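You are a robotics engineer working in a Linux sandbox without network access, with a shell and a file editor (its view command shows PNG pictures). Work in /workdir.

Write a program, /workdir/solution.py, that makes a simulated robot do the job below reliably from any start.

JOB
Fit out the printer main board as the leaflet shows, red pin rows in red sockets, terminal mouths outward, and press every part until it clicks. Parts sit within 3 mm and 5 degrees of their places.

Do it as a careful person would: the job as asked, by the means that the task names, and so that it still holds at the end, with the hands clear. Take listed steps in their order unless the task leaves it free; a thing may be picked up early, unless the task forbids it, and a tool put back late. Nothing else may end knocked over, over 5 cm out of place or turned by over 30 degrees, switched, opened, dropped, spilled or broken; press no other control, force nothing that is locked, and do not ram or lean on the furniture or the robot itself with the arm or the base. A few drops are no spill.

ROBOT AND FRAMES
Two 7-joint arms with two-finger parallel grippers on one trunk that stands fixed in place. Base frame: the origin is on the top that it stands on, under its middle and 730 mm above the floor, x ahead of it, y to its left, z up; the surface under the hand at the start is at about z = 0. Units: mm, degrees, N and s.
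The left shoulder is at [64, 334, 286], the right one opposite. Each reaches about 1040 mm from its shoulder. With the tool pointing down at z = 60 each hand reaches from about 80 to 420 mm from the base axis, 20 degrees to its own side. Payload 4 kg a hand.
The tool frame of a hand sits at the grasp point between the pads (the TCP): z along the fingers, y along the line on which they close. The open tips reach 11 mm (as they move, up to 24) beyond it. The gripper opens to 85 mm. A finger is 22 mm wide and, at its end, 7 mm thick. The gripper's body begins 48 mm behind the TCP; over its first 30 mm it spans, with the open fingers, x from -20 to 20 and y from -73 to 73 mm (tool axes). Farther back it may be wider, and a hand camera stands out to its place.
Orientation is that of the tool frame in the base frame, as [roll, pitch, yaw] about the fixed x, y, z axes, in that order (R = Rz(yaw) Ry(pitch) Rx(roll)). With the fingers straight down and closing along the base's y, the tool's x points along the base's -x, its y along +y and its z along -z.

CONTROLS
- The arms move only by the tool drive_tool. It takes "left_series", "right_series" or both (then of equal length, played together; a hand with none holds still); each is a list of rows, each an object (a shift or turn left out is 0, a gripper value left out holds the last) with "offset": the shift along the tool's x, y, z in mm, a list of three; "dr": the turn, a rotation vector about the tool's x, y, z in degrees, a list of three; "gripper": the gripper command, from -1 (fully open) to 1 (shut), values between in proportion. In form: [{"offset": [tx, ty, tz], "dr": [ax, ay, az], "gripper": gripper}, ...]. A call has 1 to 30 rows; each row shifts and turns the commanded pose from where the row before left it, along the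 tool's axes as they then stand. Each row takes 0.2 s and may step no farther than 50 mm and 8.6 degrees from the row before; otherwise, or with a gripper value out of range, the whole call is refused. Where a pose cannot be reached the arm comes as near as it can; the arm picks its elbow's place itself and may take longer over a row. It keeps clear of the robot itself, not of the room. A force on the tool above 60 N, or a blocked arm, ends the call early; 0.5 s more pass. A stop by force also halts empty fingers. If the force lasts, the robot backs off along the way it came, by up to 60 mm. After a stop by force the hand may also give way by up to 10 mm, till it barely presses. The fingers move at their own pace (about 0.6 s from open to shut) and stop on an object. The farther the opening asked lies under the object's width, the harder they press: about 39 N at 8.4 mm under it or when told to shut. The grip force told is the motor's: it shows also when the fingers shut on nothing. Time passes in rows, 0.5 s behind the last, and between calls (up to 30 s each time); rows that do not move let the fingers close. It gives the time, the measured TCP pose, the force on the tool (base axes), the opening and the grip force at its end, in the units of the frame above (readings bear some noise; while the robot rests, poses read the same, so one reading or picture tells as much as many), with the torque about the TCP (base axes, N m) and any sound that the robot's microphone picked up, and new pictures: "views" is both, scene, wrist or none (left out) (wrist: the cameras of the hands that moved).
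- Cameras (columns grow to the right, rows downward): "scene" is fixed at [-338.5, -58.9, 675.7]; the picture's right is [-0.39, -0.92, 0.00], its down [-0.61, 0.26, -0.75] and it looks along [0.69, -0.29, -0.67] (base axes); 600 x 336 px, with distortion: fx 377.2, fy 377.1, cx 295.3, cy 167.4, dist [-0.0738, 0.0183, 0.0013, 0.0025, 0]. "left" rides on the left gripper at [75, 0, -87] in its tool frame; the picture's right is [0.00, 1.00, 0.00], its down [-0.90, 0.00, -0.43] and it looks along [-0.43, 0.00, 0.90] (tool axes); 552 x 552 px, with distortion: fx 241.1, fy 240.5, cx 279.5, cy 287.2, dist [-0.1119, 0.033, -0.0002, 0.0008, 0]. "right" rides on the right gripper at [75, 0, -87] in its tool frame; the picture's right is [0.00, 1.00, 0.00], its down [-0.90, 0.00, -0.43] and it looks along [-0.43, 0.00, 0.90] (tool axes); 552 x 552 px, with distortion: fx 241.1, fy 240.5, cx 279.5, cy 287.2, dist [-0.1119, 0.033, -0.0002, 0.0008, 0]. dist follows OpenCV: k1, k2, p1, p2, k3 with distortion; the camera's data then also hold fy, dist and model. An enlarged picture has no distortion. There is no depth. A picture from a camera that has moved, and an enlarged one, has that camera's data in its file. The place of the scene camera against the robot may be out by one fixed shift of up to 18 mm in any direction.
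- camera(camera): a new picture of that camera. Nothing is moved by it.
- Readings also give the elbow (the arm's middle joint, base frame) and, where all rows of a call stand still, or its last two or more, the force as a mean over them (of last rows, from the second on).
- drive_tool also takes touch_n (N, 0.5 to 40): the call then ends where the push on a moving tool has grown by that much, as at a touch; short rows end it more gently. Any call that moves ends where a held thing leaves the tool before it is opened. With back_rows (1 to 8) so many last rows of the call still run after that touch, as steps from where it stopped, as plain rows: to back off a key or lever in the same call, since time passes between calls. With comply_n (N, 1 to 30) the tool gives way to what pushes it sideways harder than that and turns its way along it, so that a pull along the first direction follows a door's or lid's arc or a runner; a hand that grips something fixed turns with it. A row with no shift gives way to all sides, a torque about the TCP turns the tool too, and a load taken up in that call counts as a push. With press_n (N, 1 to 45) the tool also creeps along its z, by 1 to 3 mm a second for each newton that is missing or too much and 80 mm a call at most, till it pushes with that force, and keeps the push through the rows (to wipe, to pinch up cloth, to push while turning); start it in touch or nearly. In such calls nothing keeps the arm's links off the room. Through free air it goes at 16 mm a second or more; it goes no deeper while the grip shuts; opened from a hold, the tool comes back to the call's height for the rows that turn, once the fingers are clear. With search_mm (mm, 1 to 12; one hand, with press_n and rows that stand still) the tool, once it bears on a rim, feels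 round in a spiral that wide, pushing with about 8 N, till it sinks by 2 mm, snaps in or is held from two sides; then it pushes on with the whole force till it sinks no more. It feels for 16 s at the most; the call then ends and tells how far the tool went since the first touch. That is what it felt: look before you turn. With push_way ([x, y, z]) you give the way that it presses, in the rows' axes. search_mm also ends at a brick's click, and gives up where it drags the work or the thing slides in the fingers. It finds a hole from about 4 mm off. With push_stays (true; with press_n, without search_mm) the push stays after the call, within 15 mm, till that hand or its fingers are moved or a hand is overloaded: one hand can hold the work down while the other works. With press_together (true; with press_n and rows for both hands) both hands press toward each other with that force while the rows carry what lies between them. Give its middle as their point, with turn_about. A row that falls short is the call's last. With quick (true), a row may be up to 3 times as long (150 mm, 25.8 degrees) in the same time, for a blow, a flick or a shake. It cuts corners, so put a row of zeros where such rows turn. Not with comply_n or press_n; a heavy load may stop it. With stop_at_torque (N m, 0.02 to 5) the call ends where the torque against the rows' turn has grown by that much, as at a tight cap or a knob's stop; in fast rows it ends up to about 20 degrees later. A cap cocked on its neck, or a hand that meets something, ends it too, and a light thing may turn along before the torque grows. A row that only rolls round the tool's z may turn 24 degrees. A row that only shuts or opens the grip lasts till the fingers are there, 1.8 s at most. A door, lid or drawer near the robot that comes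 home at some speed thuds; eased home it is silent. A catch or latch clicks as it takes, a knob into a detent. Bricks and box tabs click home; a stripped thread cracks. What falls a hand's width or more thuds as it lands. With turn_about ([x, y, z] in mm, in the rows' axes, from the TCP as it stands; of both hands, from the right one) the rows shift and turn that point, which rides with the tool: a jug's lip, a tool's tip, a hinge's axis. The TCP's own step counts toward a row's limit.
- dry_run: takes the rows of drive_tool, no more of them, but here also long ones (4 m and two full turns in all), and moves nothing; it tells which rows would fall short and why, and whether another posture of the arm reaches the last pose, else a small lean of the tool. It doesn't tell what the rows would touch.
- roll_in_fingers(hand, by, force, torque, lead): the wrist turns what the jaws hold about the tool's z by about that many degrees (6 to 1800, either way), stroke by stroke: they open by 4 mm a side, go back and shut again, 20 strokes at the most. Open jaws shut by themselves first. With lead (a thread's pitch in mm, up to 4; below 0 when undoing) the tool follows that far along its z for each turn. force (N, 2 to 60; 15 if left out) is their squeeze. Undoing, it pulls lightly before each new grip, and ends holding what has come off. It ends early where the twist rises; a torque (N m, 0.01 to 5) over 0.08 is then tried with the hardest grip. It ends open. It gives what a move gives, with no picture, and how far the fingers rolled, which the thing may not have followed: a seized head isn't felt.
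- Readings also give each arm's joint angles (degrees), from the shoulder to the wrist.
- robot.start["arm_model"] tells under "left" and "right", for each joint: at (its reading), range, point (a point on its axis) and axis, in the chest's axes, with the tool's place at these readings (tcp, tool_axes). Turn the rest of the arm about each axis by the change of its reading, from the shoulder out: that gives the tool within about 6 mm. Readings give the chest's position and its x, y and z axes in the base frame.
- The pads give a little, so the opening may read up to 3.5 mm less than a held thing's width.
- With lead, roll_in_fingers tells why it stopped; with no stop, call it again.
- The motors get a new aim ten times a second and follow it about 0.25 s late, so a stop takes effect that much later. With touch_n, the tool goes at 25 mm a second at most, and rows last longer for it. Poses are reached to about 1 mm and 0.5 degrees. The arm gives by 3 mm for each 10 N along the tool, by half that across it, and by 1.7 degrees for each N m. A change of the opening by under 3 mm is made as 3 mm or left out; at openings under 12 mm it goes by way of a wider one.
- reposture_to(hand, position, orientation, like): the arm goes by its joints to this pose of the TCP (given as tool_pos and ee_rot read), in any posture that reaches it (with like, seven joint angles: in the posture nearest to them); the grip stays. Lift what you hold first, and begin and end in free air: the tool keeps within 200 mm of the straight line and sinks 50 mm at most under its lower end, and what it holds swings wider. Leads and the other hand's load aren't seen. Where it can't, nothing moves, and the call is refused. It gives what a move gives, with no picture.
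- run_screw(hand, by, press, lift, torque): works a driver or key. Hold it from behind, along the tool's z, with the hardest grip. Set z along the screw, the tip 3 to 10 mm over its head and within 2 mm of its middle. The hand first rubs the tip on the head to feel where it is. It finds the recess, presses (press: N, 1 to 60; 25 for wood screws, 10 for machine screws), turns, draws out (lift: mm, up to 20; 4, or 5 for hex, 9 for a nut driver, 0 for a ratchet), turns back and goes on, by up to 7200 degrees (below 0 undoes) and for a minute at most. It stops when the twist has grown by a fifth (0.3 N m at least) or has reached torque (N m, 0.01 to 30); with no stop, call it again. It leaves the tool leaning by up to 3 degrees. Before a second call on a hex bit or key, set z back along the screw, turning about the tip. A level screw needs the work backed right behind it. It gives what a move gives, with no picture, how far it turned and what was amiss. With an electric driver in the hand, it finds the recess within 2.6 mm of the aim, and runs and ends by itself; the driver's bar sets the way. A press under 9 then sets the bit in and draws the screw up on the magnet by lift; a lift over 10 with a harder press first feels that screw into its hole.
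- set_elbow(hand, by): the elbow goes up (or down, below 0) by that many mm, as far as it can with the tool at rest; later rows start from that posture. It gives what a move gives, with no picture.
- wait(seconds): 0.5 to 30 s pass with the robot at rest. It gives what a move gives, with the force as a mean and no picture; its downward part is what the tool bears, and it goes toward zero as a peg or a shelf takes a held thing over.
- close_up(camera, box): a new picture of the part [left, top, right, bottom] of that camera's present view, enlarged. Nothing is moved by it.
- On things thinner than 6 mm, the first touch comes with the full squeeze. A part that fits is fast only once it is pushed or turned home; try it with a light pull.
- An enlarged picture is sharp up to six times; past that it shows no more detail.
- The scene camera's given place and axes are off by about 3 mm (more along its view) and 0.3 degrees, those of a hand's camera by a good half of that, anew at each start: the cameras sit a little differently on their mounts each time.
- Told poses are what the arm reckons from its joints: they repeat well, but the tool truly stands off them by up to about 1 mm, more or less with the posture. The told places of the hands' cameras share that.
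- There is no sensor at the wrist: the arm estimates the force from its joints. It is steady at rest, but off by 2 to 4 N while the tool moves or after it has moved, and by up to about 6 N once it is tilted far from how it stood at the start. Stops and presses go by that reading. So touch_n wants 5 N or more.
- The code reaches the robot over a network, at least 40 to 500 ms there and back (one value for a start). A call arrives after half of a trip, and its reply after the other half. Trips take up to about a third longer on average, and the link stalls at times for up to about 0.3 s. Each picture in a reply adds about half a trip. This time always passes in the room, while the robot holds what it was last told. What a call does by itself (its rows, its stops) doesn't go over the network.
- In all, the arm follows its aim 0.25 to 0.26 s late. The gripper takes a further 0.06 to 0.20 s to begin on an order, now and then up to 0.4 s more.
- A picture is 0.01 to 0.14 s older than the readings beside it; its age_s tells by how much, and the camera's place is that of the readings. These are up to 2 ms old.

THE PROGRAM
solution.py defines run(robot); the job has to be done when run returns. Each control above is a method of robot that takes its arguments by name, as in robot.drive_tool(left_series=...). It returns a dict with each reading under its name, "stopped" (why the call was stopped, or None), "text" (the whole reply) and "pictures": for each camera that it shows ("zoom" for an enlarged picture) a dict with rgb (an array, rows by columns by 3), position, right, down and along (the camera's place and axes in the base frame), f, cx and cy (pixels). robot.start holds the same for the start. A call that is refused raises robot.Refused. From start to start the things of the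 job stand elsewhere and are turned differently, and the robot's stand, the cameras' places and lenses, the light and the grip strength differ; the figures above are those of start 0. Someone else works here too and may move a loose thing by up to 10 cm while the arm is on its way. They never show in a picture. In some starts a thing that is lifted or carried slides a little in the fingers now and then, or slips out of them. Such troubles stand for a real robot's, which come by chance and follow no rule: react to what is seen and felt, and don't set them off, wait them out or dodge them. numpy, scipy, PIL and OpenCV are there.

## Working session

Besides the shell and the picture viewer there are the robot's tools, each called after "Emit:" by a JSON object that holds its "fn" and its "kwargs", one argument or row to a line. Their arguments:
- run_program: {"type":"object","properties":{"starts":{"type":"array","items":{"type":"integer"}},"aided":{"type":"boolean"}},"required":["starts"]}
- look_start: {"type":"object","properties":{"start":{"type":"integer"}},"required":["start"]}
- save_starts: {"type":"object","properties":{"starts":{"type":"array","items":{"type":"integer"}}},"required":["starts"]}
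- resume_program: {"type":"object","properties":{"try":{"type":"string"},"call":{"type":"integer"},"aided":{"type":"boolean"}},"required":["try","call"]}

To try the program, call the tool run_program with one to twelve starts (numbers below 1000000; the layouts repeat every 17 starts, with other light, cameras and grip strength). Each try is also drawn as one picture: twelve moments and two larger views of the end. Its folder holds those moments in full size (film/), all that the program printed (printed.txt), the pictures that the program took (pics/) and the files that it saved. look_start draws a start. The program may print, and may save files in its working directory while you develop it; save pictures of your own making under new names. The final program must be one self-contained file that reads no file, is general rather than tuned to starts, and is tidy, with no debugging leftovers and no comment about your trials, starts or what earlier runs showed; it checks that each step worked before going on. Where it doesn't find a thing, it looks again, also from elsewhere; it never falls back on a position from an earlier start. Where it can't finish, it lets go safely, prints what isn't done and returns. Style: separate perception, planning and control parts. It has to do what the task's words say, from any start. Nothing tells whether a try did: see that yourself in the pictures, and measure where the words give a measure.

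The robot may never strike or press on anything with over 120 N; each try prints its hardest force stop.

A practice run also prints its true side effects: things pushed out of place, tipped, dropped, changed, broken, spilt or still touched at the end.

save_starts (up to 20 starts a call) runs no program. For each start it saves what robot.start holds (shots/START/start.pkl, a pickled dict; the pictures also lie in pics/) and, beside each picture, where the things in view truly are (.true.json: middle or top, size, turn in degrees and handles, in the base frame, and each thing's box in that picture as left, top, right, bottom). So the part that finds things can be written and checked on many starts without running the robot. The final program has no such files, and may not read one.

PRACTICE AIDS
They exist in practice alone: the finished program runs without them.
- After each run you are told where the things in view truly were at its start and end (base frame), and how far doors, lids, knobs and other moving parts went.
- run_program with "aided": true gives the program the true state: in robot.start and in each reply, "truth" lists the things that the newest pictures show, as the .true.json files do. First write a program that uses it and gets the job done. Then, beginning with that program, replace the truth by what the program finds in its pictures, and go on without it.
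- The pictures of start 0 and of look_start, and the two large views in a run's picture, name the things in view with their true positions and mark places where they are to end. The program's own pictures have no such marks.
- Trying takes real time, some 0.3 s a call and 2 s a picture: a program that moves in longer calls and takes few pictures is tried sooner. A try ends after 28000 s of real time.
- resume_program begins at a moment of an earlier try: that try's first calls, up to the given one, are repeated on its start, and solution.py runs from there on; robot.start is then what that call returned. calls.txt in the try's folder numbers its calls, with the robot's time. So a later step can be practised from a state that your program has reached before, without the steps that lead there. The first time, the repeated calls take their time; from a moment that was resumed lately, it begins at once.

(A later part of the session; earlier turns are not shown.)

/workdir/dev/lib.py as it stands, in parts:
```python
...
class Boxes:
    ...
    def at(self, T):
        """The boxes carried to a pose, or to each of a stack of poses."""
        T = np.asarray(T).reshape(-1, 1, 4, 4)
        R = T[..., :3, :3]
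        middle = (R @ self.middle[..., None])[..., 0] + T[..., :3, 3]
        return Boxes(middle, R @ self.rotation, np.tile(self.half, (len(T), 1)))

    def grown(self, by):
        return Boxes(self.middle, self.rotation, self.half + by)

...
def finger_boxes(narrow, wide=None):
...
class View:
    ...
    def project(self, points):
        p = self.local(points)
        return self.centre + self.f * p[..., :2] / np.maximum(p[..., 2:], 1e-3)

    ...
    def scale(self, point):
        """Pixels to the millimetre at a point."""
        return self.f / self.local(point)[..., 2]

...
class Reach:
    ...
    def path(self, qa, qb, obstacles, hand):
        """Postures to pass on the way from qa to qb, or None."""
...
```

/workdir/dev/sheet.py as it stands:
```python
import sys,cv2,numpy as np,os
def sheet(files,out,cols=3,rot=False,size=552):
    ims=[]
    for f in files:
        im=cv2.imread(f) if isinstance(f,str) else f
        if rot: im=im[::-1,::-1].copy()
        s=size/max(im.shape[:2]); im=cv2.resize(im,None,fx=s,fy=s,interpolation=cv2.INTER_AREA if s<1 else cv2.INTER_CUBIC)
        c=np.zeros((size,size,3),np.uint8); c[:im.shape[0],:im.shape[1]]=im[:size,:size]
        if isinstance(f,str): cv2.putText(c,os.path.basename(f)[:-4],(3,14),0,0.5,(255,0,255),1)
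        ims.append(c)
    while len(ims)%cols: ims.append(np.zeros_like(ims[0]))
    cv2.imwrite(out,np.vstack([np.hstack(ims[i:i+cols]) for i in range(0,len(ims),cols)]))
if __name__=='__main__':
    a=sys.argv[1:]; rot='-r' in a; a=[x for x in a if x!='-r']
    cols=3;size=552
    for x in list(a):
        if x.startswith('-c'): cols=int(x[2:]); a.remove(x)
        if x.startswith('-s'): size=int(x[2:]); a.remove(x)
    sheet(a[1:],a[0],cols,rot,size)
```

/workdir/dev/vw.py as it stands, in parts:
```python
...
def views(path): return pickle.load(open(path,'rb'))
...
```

Emit:
{"fn": "run_program", "kwargs": {
  "starts": [0,1,2,3,4,5,7,8,9,10,11,12],
  "aided": true
}}

```text
start 0: the program ran to its end; ended at 173 s after 92 calls; force stops 0; side effects: none; picture: runs/011_start0/film.png
truly, at the start (base frame, mm): printer main board middle [263.0, -249.0, 39.0], turned -45.0 degrees; stepper driver middle [228.0, -79.0, 19.0], turned -162.0 degrees; stepper driver middle [211.0, -18.0, 7.0], turned -24.0 degrees; stepper driver middle [209.0, -110.0, 23.0], turned -45.0 degrees; stepper driver middle [35.0, -202.0, 11.0], turned 105.0 degrees; stepper driver middle [169.0, 15.0, 11.0], turned 43.0 degrees; radio module middle [105.0, -28.0, 19.0], turned -9.0 degrees; board fuse middle [205.0, -341.0, 14.0], turned -173.0 degrees; board fuse middle [327.0, -176.0, 14.0], turned 143.0 degrees; terminal block middle [303.0, -386.0, 19.0], turned 43.0 degrees; terminal block middle [339.0, -335.0, 19.0], turned -79.0 degrees; fan bridge middle [81.0, -180.0, 26.0], turned -45.0 degrees; driver fan middle [227.0, -397.0, 15.0], turned -52.0 degrees; main board leaflet middle [470.0, -93.0, 133.0], turned -50.0 degrees; small work board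 middle [247.0, -247.0, 11.0], turned -45.0 degrees
truly, at the end (base frame, mm): printer main board middle [263.0, -249.0, 39.0], turned -45.0 degrees; stepper driver middle [228.0, -79.0, 19.0], turned -162.0 degrees; stepper driver middle [211.0, -18.0, 7.0], turned -24.0 degrees; stepper driver middle [209.0, -110.0, 23.0], turned -45.0 degrees; stepper driver middle [35.0, -202.0, 11.0], turned 105.0 degrees; stepper driver middle [169.0, 15.0, 11.0], turned 43.0 degrees; radio module middle [105.0, -28.0, 19.0], turned -9.0 degrees; board fuse middle [205.0, -341.0, 14.0], turned -173.0 degrees; board fuse middle [327.0, -176.0, 14.0], turned 143.0 degrees; terminal block middle [303.0, -386.0, 19.0], turned 43.0 degrees; terminal block middle [339.0, -335.0, 19.0], turned -79.0 degrees; fan bridge middle [81.0, -180.0, 26.0], turned -45.0 degrees; driver fan middle [227.0, -397.0, 15.0], turned -52.0 degrees; small work board middle [247.0, -247.0, 11.0], turned -45.0 degrees; main board leaflet middle [470.0, -93.0, 133.0], turned -50.0 degrees
done 40 516 172.9 11

start 1: the program ran to its end; ended at 241 s after 115 calls; force stops 0; side effects: none; picture: runs/011_start1/film.png
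truly, at the start (base frame, mm): printer main board middle [263.0, -249.0, 39.0], turned -45.0 degrees; stepper driver middle [160.0, -295.0, 19.0], turned -112.0 degrees; stepper driver middle [90.0, -81.0, 19.0], turned 109.0 degrees; stepper driver middle [183.0, -9.0, 11.0], turned 34.0 degrees; stepper driver middle [288.0, -144.0, 19.0], turned 103.0 degrees; stepper driver middle [234.0, -95.0, 19.0], turned -78.0 degrees; radio module middle [216.0, -134.0, 19.0], turned -135.0 degrees; board fuse middle [445.0, -253.0, 2.0], turned -31.0 degrees; board fuse middle [393.0, -329.0, 14.0], turned -134.0 degrees; terminal block middle [209.0, -350.0, 19.0], turned -18.0 degrees; terminal block middle [352.0, -223.0, 19.0], turned -87.0 degrees; fan bridge middle [81.0, -180.0, 26.0], turned -45.0 degrees; driver fan middle [277.0, -406.0, 19.0], turned -94.0 degrees; main board leaflet middle [420.0, -48.0, 133.0], turned -50.0 degrees; small work board middle [248.0, -247.0, 11.0], turned -45.0 degrees
truly, at the end (base frame, mm): printer main board middle [263.0, -249.0, 39.0], turned -45.0 degrees; stepper driver middle [160.0, -295.0, 19.0], turned -112.0 degrees; stepper driver middle [90.0, -81.0, 19.0], turned 109.0 degrees; stepper driver middle [183.0, -9.0, 11.0], turned 34.0 degrees; stepper driver middle [288.0, -144.0, 19.0], turned 103.0 degrees; stepper driver middle [234.0, -95.0, 19.0], turned -78.0 degrees; radio module middle [216.0, -134.0, 19.0], turned -135.0 degrees; board fuse middle [445.0, -253.0, 2.0], turned -31.0 degrees; board fuse middle [393.0, -329.0, 14.0], turned -134.0 degrees; terminal block middle [209.0, -350.0, 19.0], turned -18.0 degrees; terminal block middle [352.0, -223.0, 19.0], turned -87.0 degrees; fan bridge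 middle [81.0, -180.0, 26.0], turned -45.0 degrees; driver fan middle [277.0, -406.0, 19.0], turned -94.0 degrees; small work board middle [248.0, -247.0, 11.0], turned -45.0 degrees; main board leaflet middle [420.0, -48.0, 133.0], turned -50.0 degrees
done 42 617 240.5 14

start 2: the program ran to its end; ended at 194 s after 109 calls; force stops 0; side effects: none; picture: runs/011_start2/film.png
truly, at the start (base frame, mm): printer main board middle [263.0, -249.0, 39.0], turned -45.0 degrees; stepper driver middle [156.0, -158.0, 19.0], turned -132.0 degrees; stepper driver middle [253.0, -85.0, 12.0], turned 45.0 degrees; stepper driver middle [222.0, -134.0, 19.0], turned -164.0 degrees; stepper driver middle [152.0, -77.0, 19.0], turned -147.0 degrees; stepper driver middle [174.0, -123.0, 19.0], turned -86.0 degrees; radio module middle [301.0, -151.0, 19.0], turned 123.0 degrees; board fuse middle [412.0, -314.0, 14.0], turned -123.0 degrees; board fuse middle [230.0, -418.0, 2.0], turned 38.0 degrees; terminal block middle [416.0, -233.0, 11.0], turned 153.0 degrees; terminal block middle [247.0, -381.0, 19.0], turned 76.0 degrees; fan bridge middle [81.0, -180.0, 26.0], turned -45.0 degrees; driver fan middle [150.0, -313.0, 17.0], turned 145.0 degrees; main board leaflet middle [437.0, -79.0, 133.0], turned -48.0 degrees; small work board middle [248.0, -247.0, 11.0], turned -45.0 degrees
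truly, at the end (base frame, mm): printer main board middle [263.0, -249.0, 39.0], turned -45.0 degrees; stepper driver middle [156.0, -158.0, 19.0], turned -132.0 degrees; stepper driver middle [253.0, -85.0, 12.0], turned 45.0 degrees; stepper driver middle [222.0, -134.0, 19.0], turned -164.0 degrees; stepper driver middle [152.0, -77.0, 19.0], turned -147.0 degrees; stepper driver middle [174.0, -123.0, 19.0], turned -86.0 degrees; radio module middle [301.0, -151.0, 19.0], turned 123.0 degrees; board fuse middle [412.0, -314.0, 14.0], turned -123.0 degrees; board fuse middle [230.0, -418.0, 2.0], turned 38.0 degrees; terminal block middle [416.0, -233.0, 11.0], turned 153.0 degrees; terminal block middle [247.0, -381.0, 19.0], turned 76.0 degrees; fan bridge middle [81.0, -180.0, 26.0], turned -45.0 degrees; driver fan middle [150.0, -313.0, 17.0], turned 145.0 degrees; small work board middle [248.0, -247.0, 11.0], turned -45.0 degrees; main board leaflet middle [437.0, -79.0, 133.0], turned -48.0 degrees
done 40 543 194.2 11

start 3: the program ran to its end; ended at 238 s after 120 calls; force stops 0; side effects: none; picture: runs/011_start3/film.png
truly, at the start (base frame, mm): printer main board middle [263.0, -249.0, 39.0], turned -45.0 degrees; stepper driver middle [105.0, -8.0, 11.0], turned -99.0 degrees; stepper driver middle [226.0, -107.0, 19.0], turned 160.0 degrees; stepper driver middle [201.0, -36.0, 12.0], turned 55.0 degrees; stepper driver middle [127.0, -89.0, 19.0], turned 147.0 degrees; stepper driver middle [173.0, 8.0, 9.0], turned 20.0 degrees; radio module middle [162.0, -148.0, 19.0], turned -83.0 degrees; board fuse middle [320.0, -186.0, 14.0], turned -50.0 degrees; board fuse middle [232.0, -326.0, 14.0], turned -131.0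 degrees; terminal block middle [326.0, -411.0, 19.0], turned 127.0 degrees; terminal block middle [157.0, -374.0, 7.0], turned 90.0 degrees; fan bridge middle [81.0, -180.0, 26.0], turned -45.0 degrees; driver fan middle [232.0, -447.0, 7.0], turned -70.0 degrees; main board leaflet middle [467.0, -137.0, 133.0], turned -42.0 degrees; small work board middle [247.0, -247.0, 11.0], turned -45.0 degrees
truly, at the end (base frame, mm): printer main board middle [263.0, -249.0, 39.0], turned -45.0 degrees; stepper driver middle [105.0, -9.0, 11.0], turned -99.0 degrees; stepper driver middle [226.0, -107.0, 19.0], turned 160.0 degrees; stepper driver middle [201.0, -36.0, 12.0], turned 55.0 degrees; stepper driver middle [127.0, -89.0, 19.0], turned 147.0 degrees; stepper driver middle [173.0, 8.0, 9.0], turned 20.0 degrees; radio module middle [162.0, -148.0, 19.0], turned -83.0 degrees; board fuse middle [320.0, -187.0, 14.0], turned -50.0 degrees; board fuse middle [232.0, -326.0, 14.0], turned -131.0 degrees; terminal block middle [326.0, -411.0, 19.0], turned 127.0 degrees; terminal block middle [157.0, -374.0, 7.0], turned 90.0 degrees; fan bridge middle [81.0, -181.0, 26.0], turned -45.0 degrees; driver fan middle [232.0, -447.0, 7.0], turned -70.0 degrees; small work board middle [247.0, -248.0, 11.0], turned -45.0 degrees; main board leaflet middle [460.0, -124.0, 133.0], turned -37.0 degrees
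done 46 623 238.0 14

start 4: the program ran to its end; ended at 245 s after 107 calls; force stops 0; side effects: none; picture: runs/011_start4/film.png
truly, at the start (base frame, mm): printer main board middle [256.0, -239.0, 39.0], turned -46.0 degrees; stepper driver middle [110.0, -28.0, 19.0], turned -165.0 degrees; stepper driver middle [167.0, -50.0, 19.0], turned 5.0 degrees; stepper driver middle [159.0, 48.0, 7.0], turned 102.0 degrees; stepper driver middle [15.0, -179.0, 11.0], turned 80.0 degrees; stepper driver middle [-17.0, -148.0, 12.0], turned -137.0 degrees; radio module middle [106.0, -96.0, 19.0], turned -117.0 degrees; board fuse middle [406.0, -305.0, 14.0], turned -63.0 degrees; board fuse middle [339.0, -319.0, 14.0], turned 60.0 degrees; terminal block middle [250.0, -350.0, 19.0], turned -146.0 degrees; terminal block middle [371.0, -248.0, 19.0], turned -117.0 degrees; fan bridge middle [76.0, -168.0, 26.0], turned -46.0 degrees; driver fan middle [260.0, -435.0, 15.0], turned -32.0 degrees; main board leaflet middle [437.0, -77.0, 133.0], turned -43.0 degrees
truly, at the end (base frame, mm): printer main board middle [256.0, -239.0, 39.0], turned -46.0 degrees; stepper driver middle [110.0, -28.0, 19.0], turned -165.0 degrees; stepper driver middle [167.0, -50.0, 19.0], turned 5.0 degrees; stepper driver middle [159.0, 48.0, 7.0], turned 102.0 degrees; stepper driver middle [15.0, -179.0, 11.0], turned 80.0 degrees; stepper driver middle [-87.0, -110.0, 7.0], turned -149.0 degrees; radio module middle [106.0, -96.0, 19.0], turned -117.0 degrees; board fuse middle [406.0, -305.0, 14.0], turned -63.0 degrees; board fuse middle [339.0, -319.0, 14.0], turned 60.0 degrees; terminal block middle [250.0, -350.0, 19.0], turned -146.0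 degrees; terminal block middle [371.0, -248.0, 19.0], turned -117.0 degrees; fan bridge middle [76.0, -168.0, 26.0], turned -46.0 degrees; driver fan middle [260.0, -435.0, 15.0], turned -32.0 degrees; small work board middle [241.0, -238.0, 11.0], turned -46.0 degrees; main board leaflet middle [437.0, -77.0, 133.0], turned -43.0 degrees
done 40 647 244.6 13

start 5: the program ran to its end; ended at 211 s after 101 calls; force stops 0; side effects: none; picture: runs/011_start5/film.png
truly, at the start (base frame, mm): printer main board middle [263.0, -249.0, 39.0], turned -45.0 degrees; stepper driver middle [252.0, -122.0, 19.0], turned -102.0 degrees; stepper driver middle [83.0, -265.0, 9.0], turned 127.0 degrees; stepper driver middle [110.0, 19.0, 9.0], turned 167.0 degrees; stepper driver middle [83.0, -106.0, 19.0], turned 54.0 degrees; stepper driver middle [204.0, -82.0, 19.0], turned -23.0 degrees; radio module middle [180.0, -29.0, 12.0], turned 43.0 degrees; board fuse middle [270.0, -469.0, 2.0], turned -20.0 degrees; board fuse middle [321.0, -404.0, 14.0], turned 86.0 degrees; terminal block middle [428.0, -276.0, 19.0], turned -154.0 degrees; terminal block middle [384.0, -243.0, 19.0], turned -161.0 degrees; fan bridge middle [81.0, -180.0, 26.0], turned -45.0 degrees; driver fan middle [170.0, -369.0, 7.0], turned -87.0 degrees; main board leaflet middle [430.0, -72.0, 133.0], turned -42.0 degrees; small work board middle [248.0, -247.0, 11.0], turned -45.0 degrees
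truly, at the end (base frame, mm): printer main board middle [263.0, -249.0, 39.0], turned -45.0 degrees; stepper driver middle [83.0, -265.0, 9.0], turned 127.0 degrees; stepper driver middle [110.0, 19.0, 9.0], turned 167.0 degrees; stepper driver middle [83.0, -106.0, 19.0], turned 54.0 degrees; stepper driver middle [204.0, -82.0, 19.0], turned -23.0 degrees; radio module middle [180.0, -29.0, 12.0], turned 43.0 degrees; board fuse middle [270.0, -469.0, 2.0], turned -20.0 degrees; board fuse middle [321.0, -404.0, 14.0], turned 86.0 degrees; terminal block middle [428.0, -276.0, 19.0], turned -154.0 degrees; terminal block middle [384.0, -243.0, 19.0], turned -161.0 degrees; fan bridge middle [81.0, -180.0, 26.0], turned -45.0 degrees; driver fan middle [170.0, -369.0, 7.0], turned -87.0 degrees; small work board middle [248.0, -247.0, 11.0], turned -45.0 degrees; main board leaflet middle [430.0, -72.0, 133.0], turned -42.0 degrees
done 40 557 210.6 13

start 7: the program ran to its end; ended at 234 s after 115 calls; force stops 0; side effects: none; picture: runs/011_start7/film.png
truly, at the start (base frame, mm): printer main board middle [272.0, -236.0, 39.0], turned -45.0 degrees; stepper driver middle [148.0, -138.0, 19.0], turned 54.0 degrees; stepper driver middle [93.0, -251.0, 9.0], turned -32.0 degrees; stepper driver middle [131.0, 21.0, 11.0], turned -96.0 degrees; stepper driver middle [179.0, -56.0, 19.0], turned -156.0 degrees; radio module middle [241.0, -94.0, 19.0], turned -147.0 degrees; board fuse middle [341.0, -185.0, 14.0], turned -78.0 degrees; board fuse middle [375.0, -346.0, 14.0], turned 115.0 degrees; terminal block middle [165.0, -365.0, 7.0], turned -85.0 degrees; terminal block middle [206.0, -412.0, 7.0], turned 28.0 degrees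; fan bridge middle [90.0, -168.0, 26.0], turned -45.0 degrees; driver fan middle [244.0, -354.0, 19.0], turned -25.0 degrees; main board leaflet middle [435.0, -53.0, 133.0], turned -38.0 degrees; small work board middle [256.0, -234.0, 11.0], turned -45.0 degrees
truly, at the end (base frame, mm): printer main board middle [272.0, -236.0, 39.0], turned -45.0 degrees; stepper driver middle [148.0, -138.0, 19.0], turned 54.0 degrees; stepper driver middle [93.0, -251.0, 9.0], turned -32.0 degrees; stepper driver middle [131.0, 21.0, 11.0], turned -96.0 degrees; stepper driver middle [179.0, -56.0, 19.0], turned -156.0 degrees; radio module middle [241.0, -94.0, 19.0], turned -147.0 degrees; board fuse middle [341.0, -185.0, 14.0], turned -78.0 degrees; board fuse middle [375.0, -346.0, 14.0], turned 115.0 degrees; terminal block middle [165.0, -365.0, 7.0], turned -85.0 degrees; terminal block middle [206.0, -412.0, 7.0], turned 28.0 degrees; fan bridge middle [90.0, -168.0, 26.0], turned -45.0 degrees; driver fan middle [244.0, -354.0, 19.0], turned -25.0 degrees; small work board middle [256.0, -234.0, 11.0], turned -45.0 degrees; main board leaflet middle [435.0, -53.0, 133.0], turned -38.0 degrees
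done 40 612 234.1 16

start 8: the program ran to its end; ended at 205 s after 107 calls; force stops 0; side effects: none; picture: runs/011_start8/film.png
truly, at the start (base frame, mm): printer main board middle [263.0, -249.0, 39.0], turned -45.0 degrees; stepper driver middle [189.0, -93.0, 19.0], turned -18.0 degrees; stepper driver middle [122.0, -10.0, 19.0], turned 30.0 degrees; stepper driver middle [-3.0, -212.0, 7.0], turned -129.0 degrees; stepper driver middle [307.0, -130.0, 11.0], turned -8.0 degrees; stepper driver middle [213.0, -131.0, 19.0], turned -147.0 degrees; radio module middle [143.0, -127.0, 19.0], turned -75.0 degrees; board fuse middle [384.0, -254.0, 14.0], turned 124.0 degrees; board fuse middle [236.0, -352.0, 14.0], turned 156.0 degrees; terminal block middle [366.0, -305.0, 19.0], turned 141.0 degrees; terminal block middle [181.0, -398.0, 7.0], turned -79.0 degrees; fan bridge middle [81.0, -180.0, 26.0], turned -45.0 degrees; driver fan middle [301.0, -399.0, 19.0], turned -7.0 degrees; main board leaflet middle [477.0, -117.0, 133.0], turned -42.0 degrees; small work board middle [247.0, -247.0, 11.0], turned -45.0 degrees
truly, at the end (base frame, mm): printer main board middle [263.0, -249.0, 39.0], turned -45.0 degrees; stepper driver middle [189.0, -93.0, 19.0], turned -18.0 degrees; stepper driver middle [122.0, -10.0, 19.0], turned 30.0 degrees; stepper driver middle [-3.0, -212.0, 7.0], turned -129.0 degrees; stepper driver middle [307.0, -130.0, 11.0], turned -8.0 degrees; stepper driver middle [213.0, -131.0, 19.0], turned -147.0 degrees; radio module middle [143.0, -127.0, 19.0], turned -75.0 degrees; board fuse middle [384.0, -254.0, 14.0], turned 124.0 degrees; board fuse middle [236.0, -352.0, 14.0], turned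 156.0 degrees; terminal block middle [366.0, -305.0, 19.0], turned 141.0 degrees; terminal block middle [181.0, -398.0, 7.0], turned -79.0 degrees; fan bridge middle [81.0, -180.0, 26.0], turned -45.0 degrees; driver fan middle [301.0, -399.0, 19.0], turned -7.0 degrees; small work board middle [247.0, -247.0, 11.0], turned -45.0 degrees; main board leaflet middle [477.0, -117.0, 133.0], turned -42.0 degrees
done 40 562 204.6 12

start 9: the program crashed; ended at 2 s after 1 calls; force stops 0; side effects: none; picture: runs/011_start9/film.png
truly, at the start (base frame, mm): printer main board middle [263.0, -249.0, 39.0], turned -45.0 degrees; stepper driver middle [133.0, -66.0, 19.0], turned 25.0 degrees; stepper driver middle [155.0, -43.0, 19.0], turned 134.0 degrees; stepper driver middle [288.0, -139.0, 19.0], turned -94.0 degrees; stepper driver middle [96.0, -113.0, 19.0], turned 154.0 degrees; stepper driver middle [171.0, 24.0, 7.0], turned 8.0 degrees; radio module middle [163.0, -156.0, 19.0], turned -45.0 degrees; board fuse middle [255.0, -401.0, 14.0], turned -11.0 degrees; board fuse middle [161.0, -356.0, 2.0], turned -98.0 degrees; terminal block middle [448.0, -307.0, 19.0], turned 171.0 degrees; terminal block middle [201.0, -337.0, 19.0], turned -176.0 degrees; fan bridge middle [81.0, -180.0, 26.0], turned -45.0 degrees; driver fan middle [339.0, -368.0, 19.0], turned -131.0 degrees; main board leaflet middle [390.0, -11.0, 133.0], turned -39.0 degrees
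truly, at the end (base frame, mm): printer main board middle [263.0, -249.0, 39.0], turned -45.0 degrees; stepper driver middle [133.0, -66.0, 19.0], turned 25.0 degrees; stepper driver middle [155.0, -43.0, 19.0], turned 134.0 degrees; stepper driver middle [288.0, -139.0, 19.0], turned -94.0 degrees; stepper driver middle [96.0, -113.0, 19.0], turned 154.0 degrees; stepper driver middle [171.0, 24.0, 7.0], turned 8.0 degrees; radio module middle [163.0, -156.0, 19.0], turned -45.0 degrees; board fuse middle [255.0, -401.0, 14.0], turned -11.0 degrees; board fuse middle [161.0, -356.0, 2.0], turned -98.0 degrees; terminal block middle [448.0, -307.0, 19.0], turned 171.0 degrees; terminal block middle [201.0, -337.0, 19.0], turned -176.0 degrees; fan bridge middle [81.0, -180.0, 26.0], turned -45.0 degrees; driver fan middle [339.0, -368.0, 19.0], turned -131.0 degrees; main board leaflet middle [390.0, -11.0, 133.0], turned -39.0 degrees; small work board middle [248.0, -247.0, 11.0], turned -45.0 degrees
Traceback (most recent call last):
  File "/workdir/dev/collect.py", line 18, in run
    c.park(L)
    ~~~~~~^^^
  File "/workdir/dev/lib.py", line 1096, in park
    self.move(arm, self.parked[arm.name])
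    ~~~~~~~~~^^^^^^^^^^^^^^^^^^^^^^^^^^^^
  File "/workdir/dev/lib.py", line 1111, in move
    raise Setback(f"no free way for the {arm.name} arm")
lib.Setback: no free way for the left arm

start 10: the program ran to its end; ended at 195 s after 108 calls; force stops 0; side effects: none; picture: runs/011_start10/film.png
truly, at the start (base frame, mm): printer main board middle [263.0, -249.0, 39.0], turned -45.0 degrees; stepper driver middle [149.0, -166.0, 19.0], turned 72.0 degrees; stepper driver middle [164.0, -274.0, 19.0], turned 14.0 degrees; stepper driver middle [250.0, -69.0, 7.0], turned -90.0 degrees; stepper driver middle [262.0, -123.0, 19.0], turned -98.0 degrees; stepper driver middle [222.0, -31.0, 7.0], turned 0.0 degrees; radio module middle [121.0, 7.0, 12.0], turned -44.0 degrees; board fuse middle [309.0, -185.0, 14.0], turned 106.0 degrees; board fuse middle [388.0, -328.0, 14.0], turned -21.0 degrees; terminal block middle [323.0, -410.0, 19.0], turned -15.0 degrees; terminal block middle [335.0, -160.0, 7.0], turned 138.0 degrees; fan bridge middle [81.0, -180.0, 26.0], turned -45.0 degrees; driver fan middle [252.0, -395.0, 19.0], turned 118.0 degrees; main board leaflet middle [425.0, -51.0, 133.0], turned -42.0 degrees; small work board middle [247.0, -247.0, 11.0], turned -45.0 degrees
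truly, at the end (base frame, mm): printer main board middle [263.0, -249.0, 39.0], turned -45.0 degrees; stepper driver middle [149.0, -166.0, 19.0], turned 72.0 degrees; stepper driver middle [164.0, -274.0, 19.0], turned 14.0 degrees; stepper driver middle [250.0, -69.0, 7.0], turned -90.0 degrees; stepper driver middle [262.0, -123.0, 19.0], turned -98.0 degrees; stepper driver middle [222.0, -31.0, 7.0], turned 0.0 degrees; radio module middle [121.0, 7.0, 12.0], turned -44.0 degrees; board fuse middle [309.0, -185.0, 14.0], turned 106.0 degrees; board fuse middle [388.0, -328.0, 14.0], turned -21.0 degrees; terminal block middle [323.0, -410.0, 19.0], turned -15.0 degrees; terminal block middle [335.0, -160.0, 7.0], turned 138.0 degrees; fan bridge middle [81.0, -180.0, 26.0], turned -45.0 degrees; driver fan middle [252.0, -395.0, 19.0], turned 118.0 degrees; small work board middle [247.0, -247.0, 11.0], turned -45.0 degrees; main board leaflet middle [425.0, -51.0, 133.0], turned -42.0 degrees
done 40 531 194.4 11

start 11: the program ran to its end; ended at 190 s after 94 calls; force stops 0; side effects: none; picture: runs/011_start11/film.png
truly, at the start (base frame, mm): printer main board middle [279.0, -194.0, 39.0], turned 133.0 degrees; stepper driver middle [144.0, 36.0, 9.0], turned 67.0 degrees; stepper driver middle [137.0, -27.0, 19.0], turned -58.0 degrees; stepper driver middle [184.0, -115.0, 19.0], turned 0.0 degrees; stepper driver middle [124.0, -134.0, 19.0], turned -46.0 degrees; stepper driver middle [175.0, -44.0, 19.0], turned -124.0 degrees; radio module middle [165.0, -279.0, 19.0], turned 30.0 degrees; board fuse middle [204.0, -256.0, 14.0], turned 31.0 degrees; board fuse middle [207.0, -382.0, 2.0], turned -158.0 degrees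; terminal block middle [226.0, -337.0, 19.0], turned -75.0 degrees; terminal block middle [332.0, -293.0, 19.0], turned 30.0 degrees; fan bridge middle [81.0, -180.0, 26.0], turned -45.0 degrees; driver fan middle [233.0, -439.0, 7.0], turned -176.0 degrees; main board leaflet middle [457.0, -101.0, 133.0], turned -45.0 degrees; small work board middle [248.0, -247.0, 11.0], turned -45.0 degrees
truly, at the end (base frame, mm): printer main board middle [279.0, -194.0, 39.0], turned 133.0 degrees; stepper driver middle [144.0, 36.0, 9.0], turned 67.0 degrees; stepper driver middle [137.0, -27.0, 19.0], turned -58.0 degrees; stepper driver middle [184.0, -115.0, 19.0], turned 0.0 degrees; stepper driver middle [124.0, -134.0, 19.0], turned -46.0 degrees; stepper driver middle [175.0, -44.0, 19.0], turned -124.0 degrees; radio module middle [165.0, -279.0, 19.0], turned 30.0 degrees; board fuse middle [204.0, -256.0, 14.0], turned 31.0 degrees; board fuse middle [207.0, -382.0, 2.0], turned -158.0 degrees; terminal block middle [226.0, -337.0, 19.0], turned -75.0 degrees; terminal block middle [332.0, -293.0, 19.0], turned 30.0 degrees; fan bridge middle [81.0, -180.0, 26.0], turned -45.0 degrees; driver fan middle [233.0, -439.0, 7.0], turned -176.0 degrees; small work board middle [248.0, -247.0, 11.0], turned -45.0 degrees; main board leaflet middle [457.0, -101.0, 133.0], turned -45.0 degrees
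done 40 547 190.0 10

start 12: the program ran to its end; ended at 188 s after 102 calls; force stops 0; side effects: none; picture: runs/011_start12/film.png
truly, at the start (base frame, mm): printer main board middle [263.0, -249.0, 39.0], turned -45.0 degrees; stepper driver middle [136.0, -166.0, 19.0], turned -34.0 degrees; stepper driver middle [148.0, -2.0, 19.0], turned -148.0 degrees; stepper driver middle [243.0, -52.0, 9.0], turned 27.0 degrees; stepper driver middle [33.0, -206.0, 11.0], turned -136.0 degrees; stepper driver middle [131.0, -117.0, 23.0], turned -45.0 degrees; radio module middle [172.0, -71.0, 19.0], turned -168.0 degrees; board fuse middle [267.0, -464.0, 2.0], turned 97.0 degrees; board fuse middle [274.0, -385.0, 14.0], turned 95.0 degrees; terminal block middle [403.0, -271.0, 19.0], turned -60.0 degrees; terminal block middle [171.0, -302.0, 19.0], turned -91.0 degrees; fan bridge middle [81.0, -180.0, 26.0], turned -45.0 degrees; driver fan middle [177.0, -390.0, 7.0], turned 29.0 degrees; main board leaflet middle [464.0, -85.0, 133.0], turned -42.0 degrees; small work board middle [248.0, -247.0, 11.0], turned -45.0 degrees
truly, at the end (base frame, mm): printer main board middle [263.0, -249.0, 39.0], turned -45.0 degrees; stepper driver middle [243.0, -52.0, 9.0], turned 27.0 degrees; stepper driver middle [33.0, -206.0, 11.0], turned -136.0 degrees; stepper driver middle [131.0, -117.0, 23.0], turned -45.0 degrees; radio module middle [172.0, -71.0, 19.0], turned -168.0 degrees; board fuse middle [267.0, -464.0, 2.0], turned 97.0 degrees; board fuse middle [274.0, -385.0, 14.0], turned 95.0 degrees; terminal block middle [403.0, -271.0, 19.0], turned -60.0 degrees; terminal block middle [171.0, -302.0, 19.0], turned -91.0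 degrees; fan bridge middle [81.0, -180.0, 26.0], turned -45.0 degrees; driver fan middle [177.0, -390.0, 7.0], turned 29.0 degrees; small work board middle [248.0, -247.0, 11.0], turned -45.0 degrees; main board leaflet middle [464.0, -85.0, 133.0], turned -42.0 degrees
done 42 522 188.2 15
```

Emit:
{"fn": "run_program", "kwargs": {
  "starts": [14,15,16],
  "aided": true
}}

```text
start 14: the program ran to its end; ended at 195 s after 97 calls; force stops 0; side effects: none; picture: runs/012_start14/film.png
truly, at the start (base frame, mm): printer main board middle [298.0, -229.0, 39.0], turned -45.0 degrees; stepper driver middle [167.0, 35.0, 13.0], turned 135.0 degrees; stepper driver middle [189.0, -266.0, 19.0], turned 165.0 degrees; stepper driver middle [187.0, -11.0, 19.0], turned -20.0 degrees; stepper driver middle [247.0, -59.0, 19.0], turned -143.0 degrees; stepper driver middle [311.0, -72.0, 7.0], turned 46.0 degrees; radio module middle [198.0, -136.0, 19.0], turned -45.0 degrees; board fuse middle [353.0, -334.0, 14.0], turned 105.0 degrees; board fuse middle [230.0, -292.0, 14.0], turned 153.0 degrees; terminal block middle [374.0, -181.0, 19.0], turned -107.0 degrees; terminal block middle [214.0, -357.0, 7.0], turned 166.0 degrees; fan bridge middle [116.0, -160.0, 26.0], turned -45.0 degrees; driver fan middle [261.0, -393.0, 14.0], turned -76.0 degrees; main board leaflet middle [490.0, -90.0, 133.0], turned -43.0 degrees; small work board middle [282.0, -228.0, 11.0], turned -45.0 degrees
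truly, at the end (base frame, mm): printer main board middle [298.0, -229.0, 39.0], turned -45.0 degrees; stepper driver middle [167.0, 35.0, 13.0], turned 135.0 degrees; stepper driver middle [189.0, -266.0, 19.0], turned 165.0 degrees; stepper driver middle [187.0, -11.0, 19.0], turned -20.0 degrees; stepper driver middle [247.0, -59.0, 19.0], turned -143.0 degrees; stepper driver middle [311.0, -72.0, 7.0], turned 46.0 degrees; radio module middle [257.0, -95.0, 19.0], turned -50.0 degrees; board fuse middle [353.0, -334.0, 14.0], turned 105.0 degrees; board fuse middle [230.0, -292.0, 14.0], turned 153.0 degrees; terminal block middle [374.0, -181.0, 19.0], turned -107.0 degrees; terminal block middle [214.0, -357.0, 7.0], turned 166.0 degrees; fan bridge middle [116.0, -160.0, 26.0], turned -45.0 degrees; driver fan middle [261.0, -393.0, 14.0], turned -76.0 degrees; small work board middle [282.0, -228.0, 11.0], turned -45.0 degrees; main board leaflet middle [490.0, -90.0, 133.0], turned -43.0 degrees
done 40 435 194.4 11

start 15: the program ran to its end; ended at 192 s after 99 calls; force stops 0; side effects: none; picture: runs/012_start15/film.png
truly, at the start (base frame, mm): printer main board middle [263.0, -249.0, 39.0], turned -45.0 degrees; stepper driver middle [111.0, -40.0, 19.0], turned -4.0 degrees; stepper driver middle [159.0, 20.0, 7.0], turned 13.0 degrees; stepper driver middle [275.0, -112.0, 11.0], turned 44.0 degrees; stepper driver middle [174.0, -104.0, 19.0], turned 37.0 degrees; stepper driver middle [86.0, -87.0, 19.0], turned -55.0 degrees; radio module middle [173.0, -41.0, 19.0], turned 116.0 degrees; board fuse middle [401.0, -226.0, 2.0], turned 20.0 degrees; board fuse middle [366.0, -372.0, 14.0], turned 20.0 degrees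; terminal block middle [341.0, -200.0, 19.0], turned 104.0 degrees; terminal block middle [217.0, -434.0, 7.0], turned -83.0 degrees; fan bridge middle [81.0, -180.0, 26.0], turned -45.0 degrees; driver fan middle [280.0, -482.0, 7.0], turned 18.0 degrees; main board leaflet middle [510.0, -177.0, 133.0], turned -46.0 degrees
truly, at the end (base frame, mm): printer main board middle [263.0, -249.0, 39.0], turned -45.0 degrees; stepper driver middle [111.0, -40.0, 19.0], turned -4.0 degrees; stepper driver middle [159.0, 20.0, 7.0], turned 13.0 degrees; stepper driver middle [275.0, -112.0, 11.0], turned 44.0 degrees; stepper driver middle [174.0, -104.0, 19.0], turned 37.0 degrees; stepper driver middle [86.0, -87.0, 19.0], turned -55.0 degrees; radio module middle [173.0, -41.0, 19.0], turned 116.0 degrees; board fuse middle [401.0, -226.0, 2.0], turned 20.0 degrees; board fuse middle [366.0, -372.0, 14.0], turned 20.0 degrees; terminal block middle [341.0, -200.0, 19.0], turned 104.0 degrees; terminal block middle [217.0, -434.0, 7.0], turned -83.0 degrees; fan bridge middle [81.0, -180.0, 26.0], turned -45.0 degrees; driver fan middle [280.0, -482.0, 7.0], turned 18.0 degrees; small work board middle [247.0, -247.0, 11.0], turned -45.0 degrees; main board leaflet middle [510.0, -177.0, 133.0], turned -46.0 degrees
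done 40 433 191.8 12

start 16: the program ran to its end; ended at 191 s after 98 calls; force stops 0; side effects: none; picture: runs/012_start16/film.png
truly, at the start (base frame, mm): printer main board middle [203.0, -421.0, 33.0], turned 134.0 degrees; stepper driver middle [178.0, -31.0, 19.0], turned -152.0 degrees; stepper driver middle [105.0, -57.0, 19.0], turned -8.0 degrees; stepper driver middle [142.0, -74.0, 19.0], turned -147.0 degrees; stepper driver middle [252.0, -126.0, 19.0], turned -34.0 degrees; stepper driver middle [139.0, 45.0, 9.0], turned 112.0 degrees; radio module middle [207.0, -177.0, 19.0], turned -122.0 degrees; board fuse middle [372.0, -324.0, 14.0], turned -54.0 degrees; board fuse middle [334.0, -239.0, 14.0], turned 125.0 degrees; terminal block middle [228.0, -281.0, 19.0], turned 39.0 degrees; terminal block middle [469.0, -299.0, 12.0], turned 32.0 degrees; fan bridge middle [81.0, -180.0, 26.0], turned -45.0 degrees; driver fan middle [302.0, -366.0, 19.0], turned -107.0 degrees; main board leaflet middle [443.0, -95.0, 133.0], turned -45.0 degrees
truly, at the end (base frame, mm): printer main board middle [203.0, -421.0, 33.0], turned 134.0 degrees; stepper driver middle [178.0, -31.0, 19.0], turned -152.0 degrees; stepper driver middle [105.0, -57.0, 19.0], turned -8.0 degrees; stepper driver middle [142.0, -74.0, 19.0], turned -147.0 degrees; stepper driver middle [252.0, -126.0, 19.0], turned -34.0 degrees; stepper driver middle [139.0, 45.0, 9.0], turned 112.0 degrees; radio module middle [187.0, -270.0, 19.0], turned -128.0 degrees; board fuse middle [372.0, -324.0, 14.0], turned -54.0 degrees; board fuse middle [334.0, -239.0, 14.0], turned 125.0 degrees; terminal block middle [228.0, -281.0, 19.0], turned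 39.0 degrees; terminal block middle [469.0, -299.0, 12.0], turned 32.0 degrees; fan bridge middle [81.0, -180.0, 26.0], turned -45.0 degrees; driver fan middle [302.0, -366.0, 19.0], turned -107.0 degrees; main board leaflet middle [443.0, -95.0, 133.0], turned -45.0 degrees; small work board middle [248.0, -247.0, 11.0], turned -45.0 degrees
done 40 436 190.9 13
```

```bash
cd /workdir; cat >> dev/vw.py <<'E'
import glob
def data(s):
    V,tr=views(sorted(glob.glob(f'/workdir/runs/01[0-2]_start{s}/views.pkl'))[-1]); D={}
    for t,v in V:
        v.fingers=finger_boxes(v.opening).grown(0.4).at(v.tool); D.setdefault(t,[]).append(v)
    return D,tr
STARTS=[s for s in range(17) if s!=9]
E
python3 - <<'E'
import sys; sys.path.insert(0,'/workdir/dev')
from vw import *
ims=[];fs=[]
for s in STARTS:
    D,tr=data(s)
    for t,vs in D.items():
        if t[0] in('terminal block','board fuse'):
            for v in vs[:2]:
                c=v.project(np.array(t[1],float)).astype(int); r=int(v.scale(np.array(t[1],float))*19)
                im=cv2.getRectSubPix(v.rgb[:,:,::-1].copy(),(2*r,2*r),tuple(map(float,c))); cv2.putText(im,str(s),(2,20),0,.8,(255,0,255),2)
                (ims if t[0][0]=='t' else fs).append(im)
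sheet(ims[:60]+fs[:20],'v/a.png',10,size=165)
E
```

```text
(no output)
```

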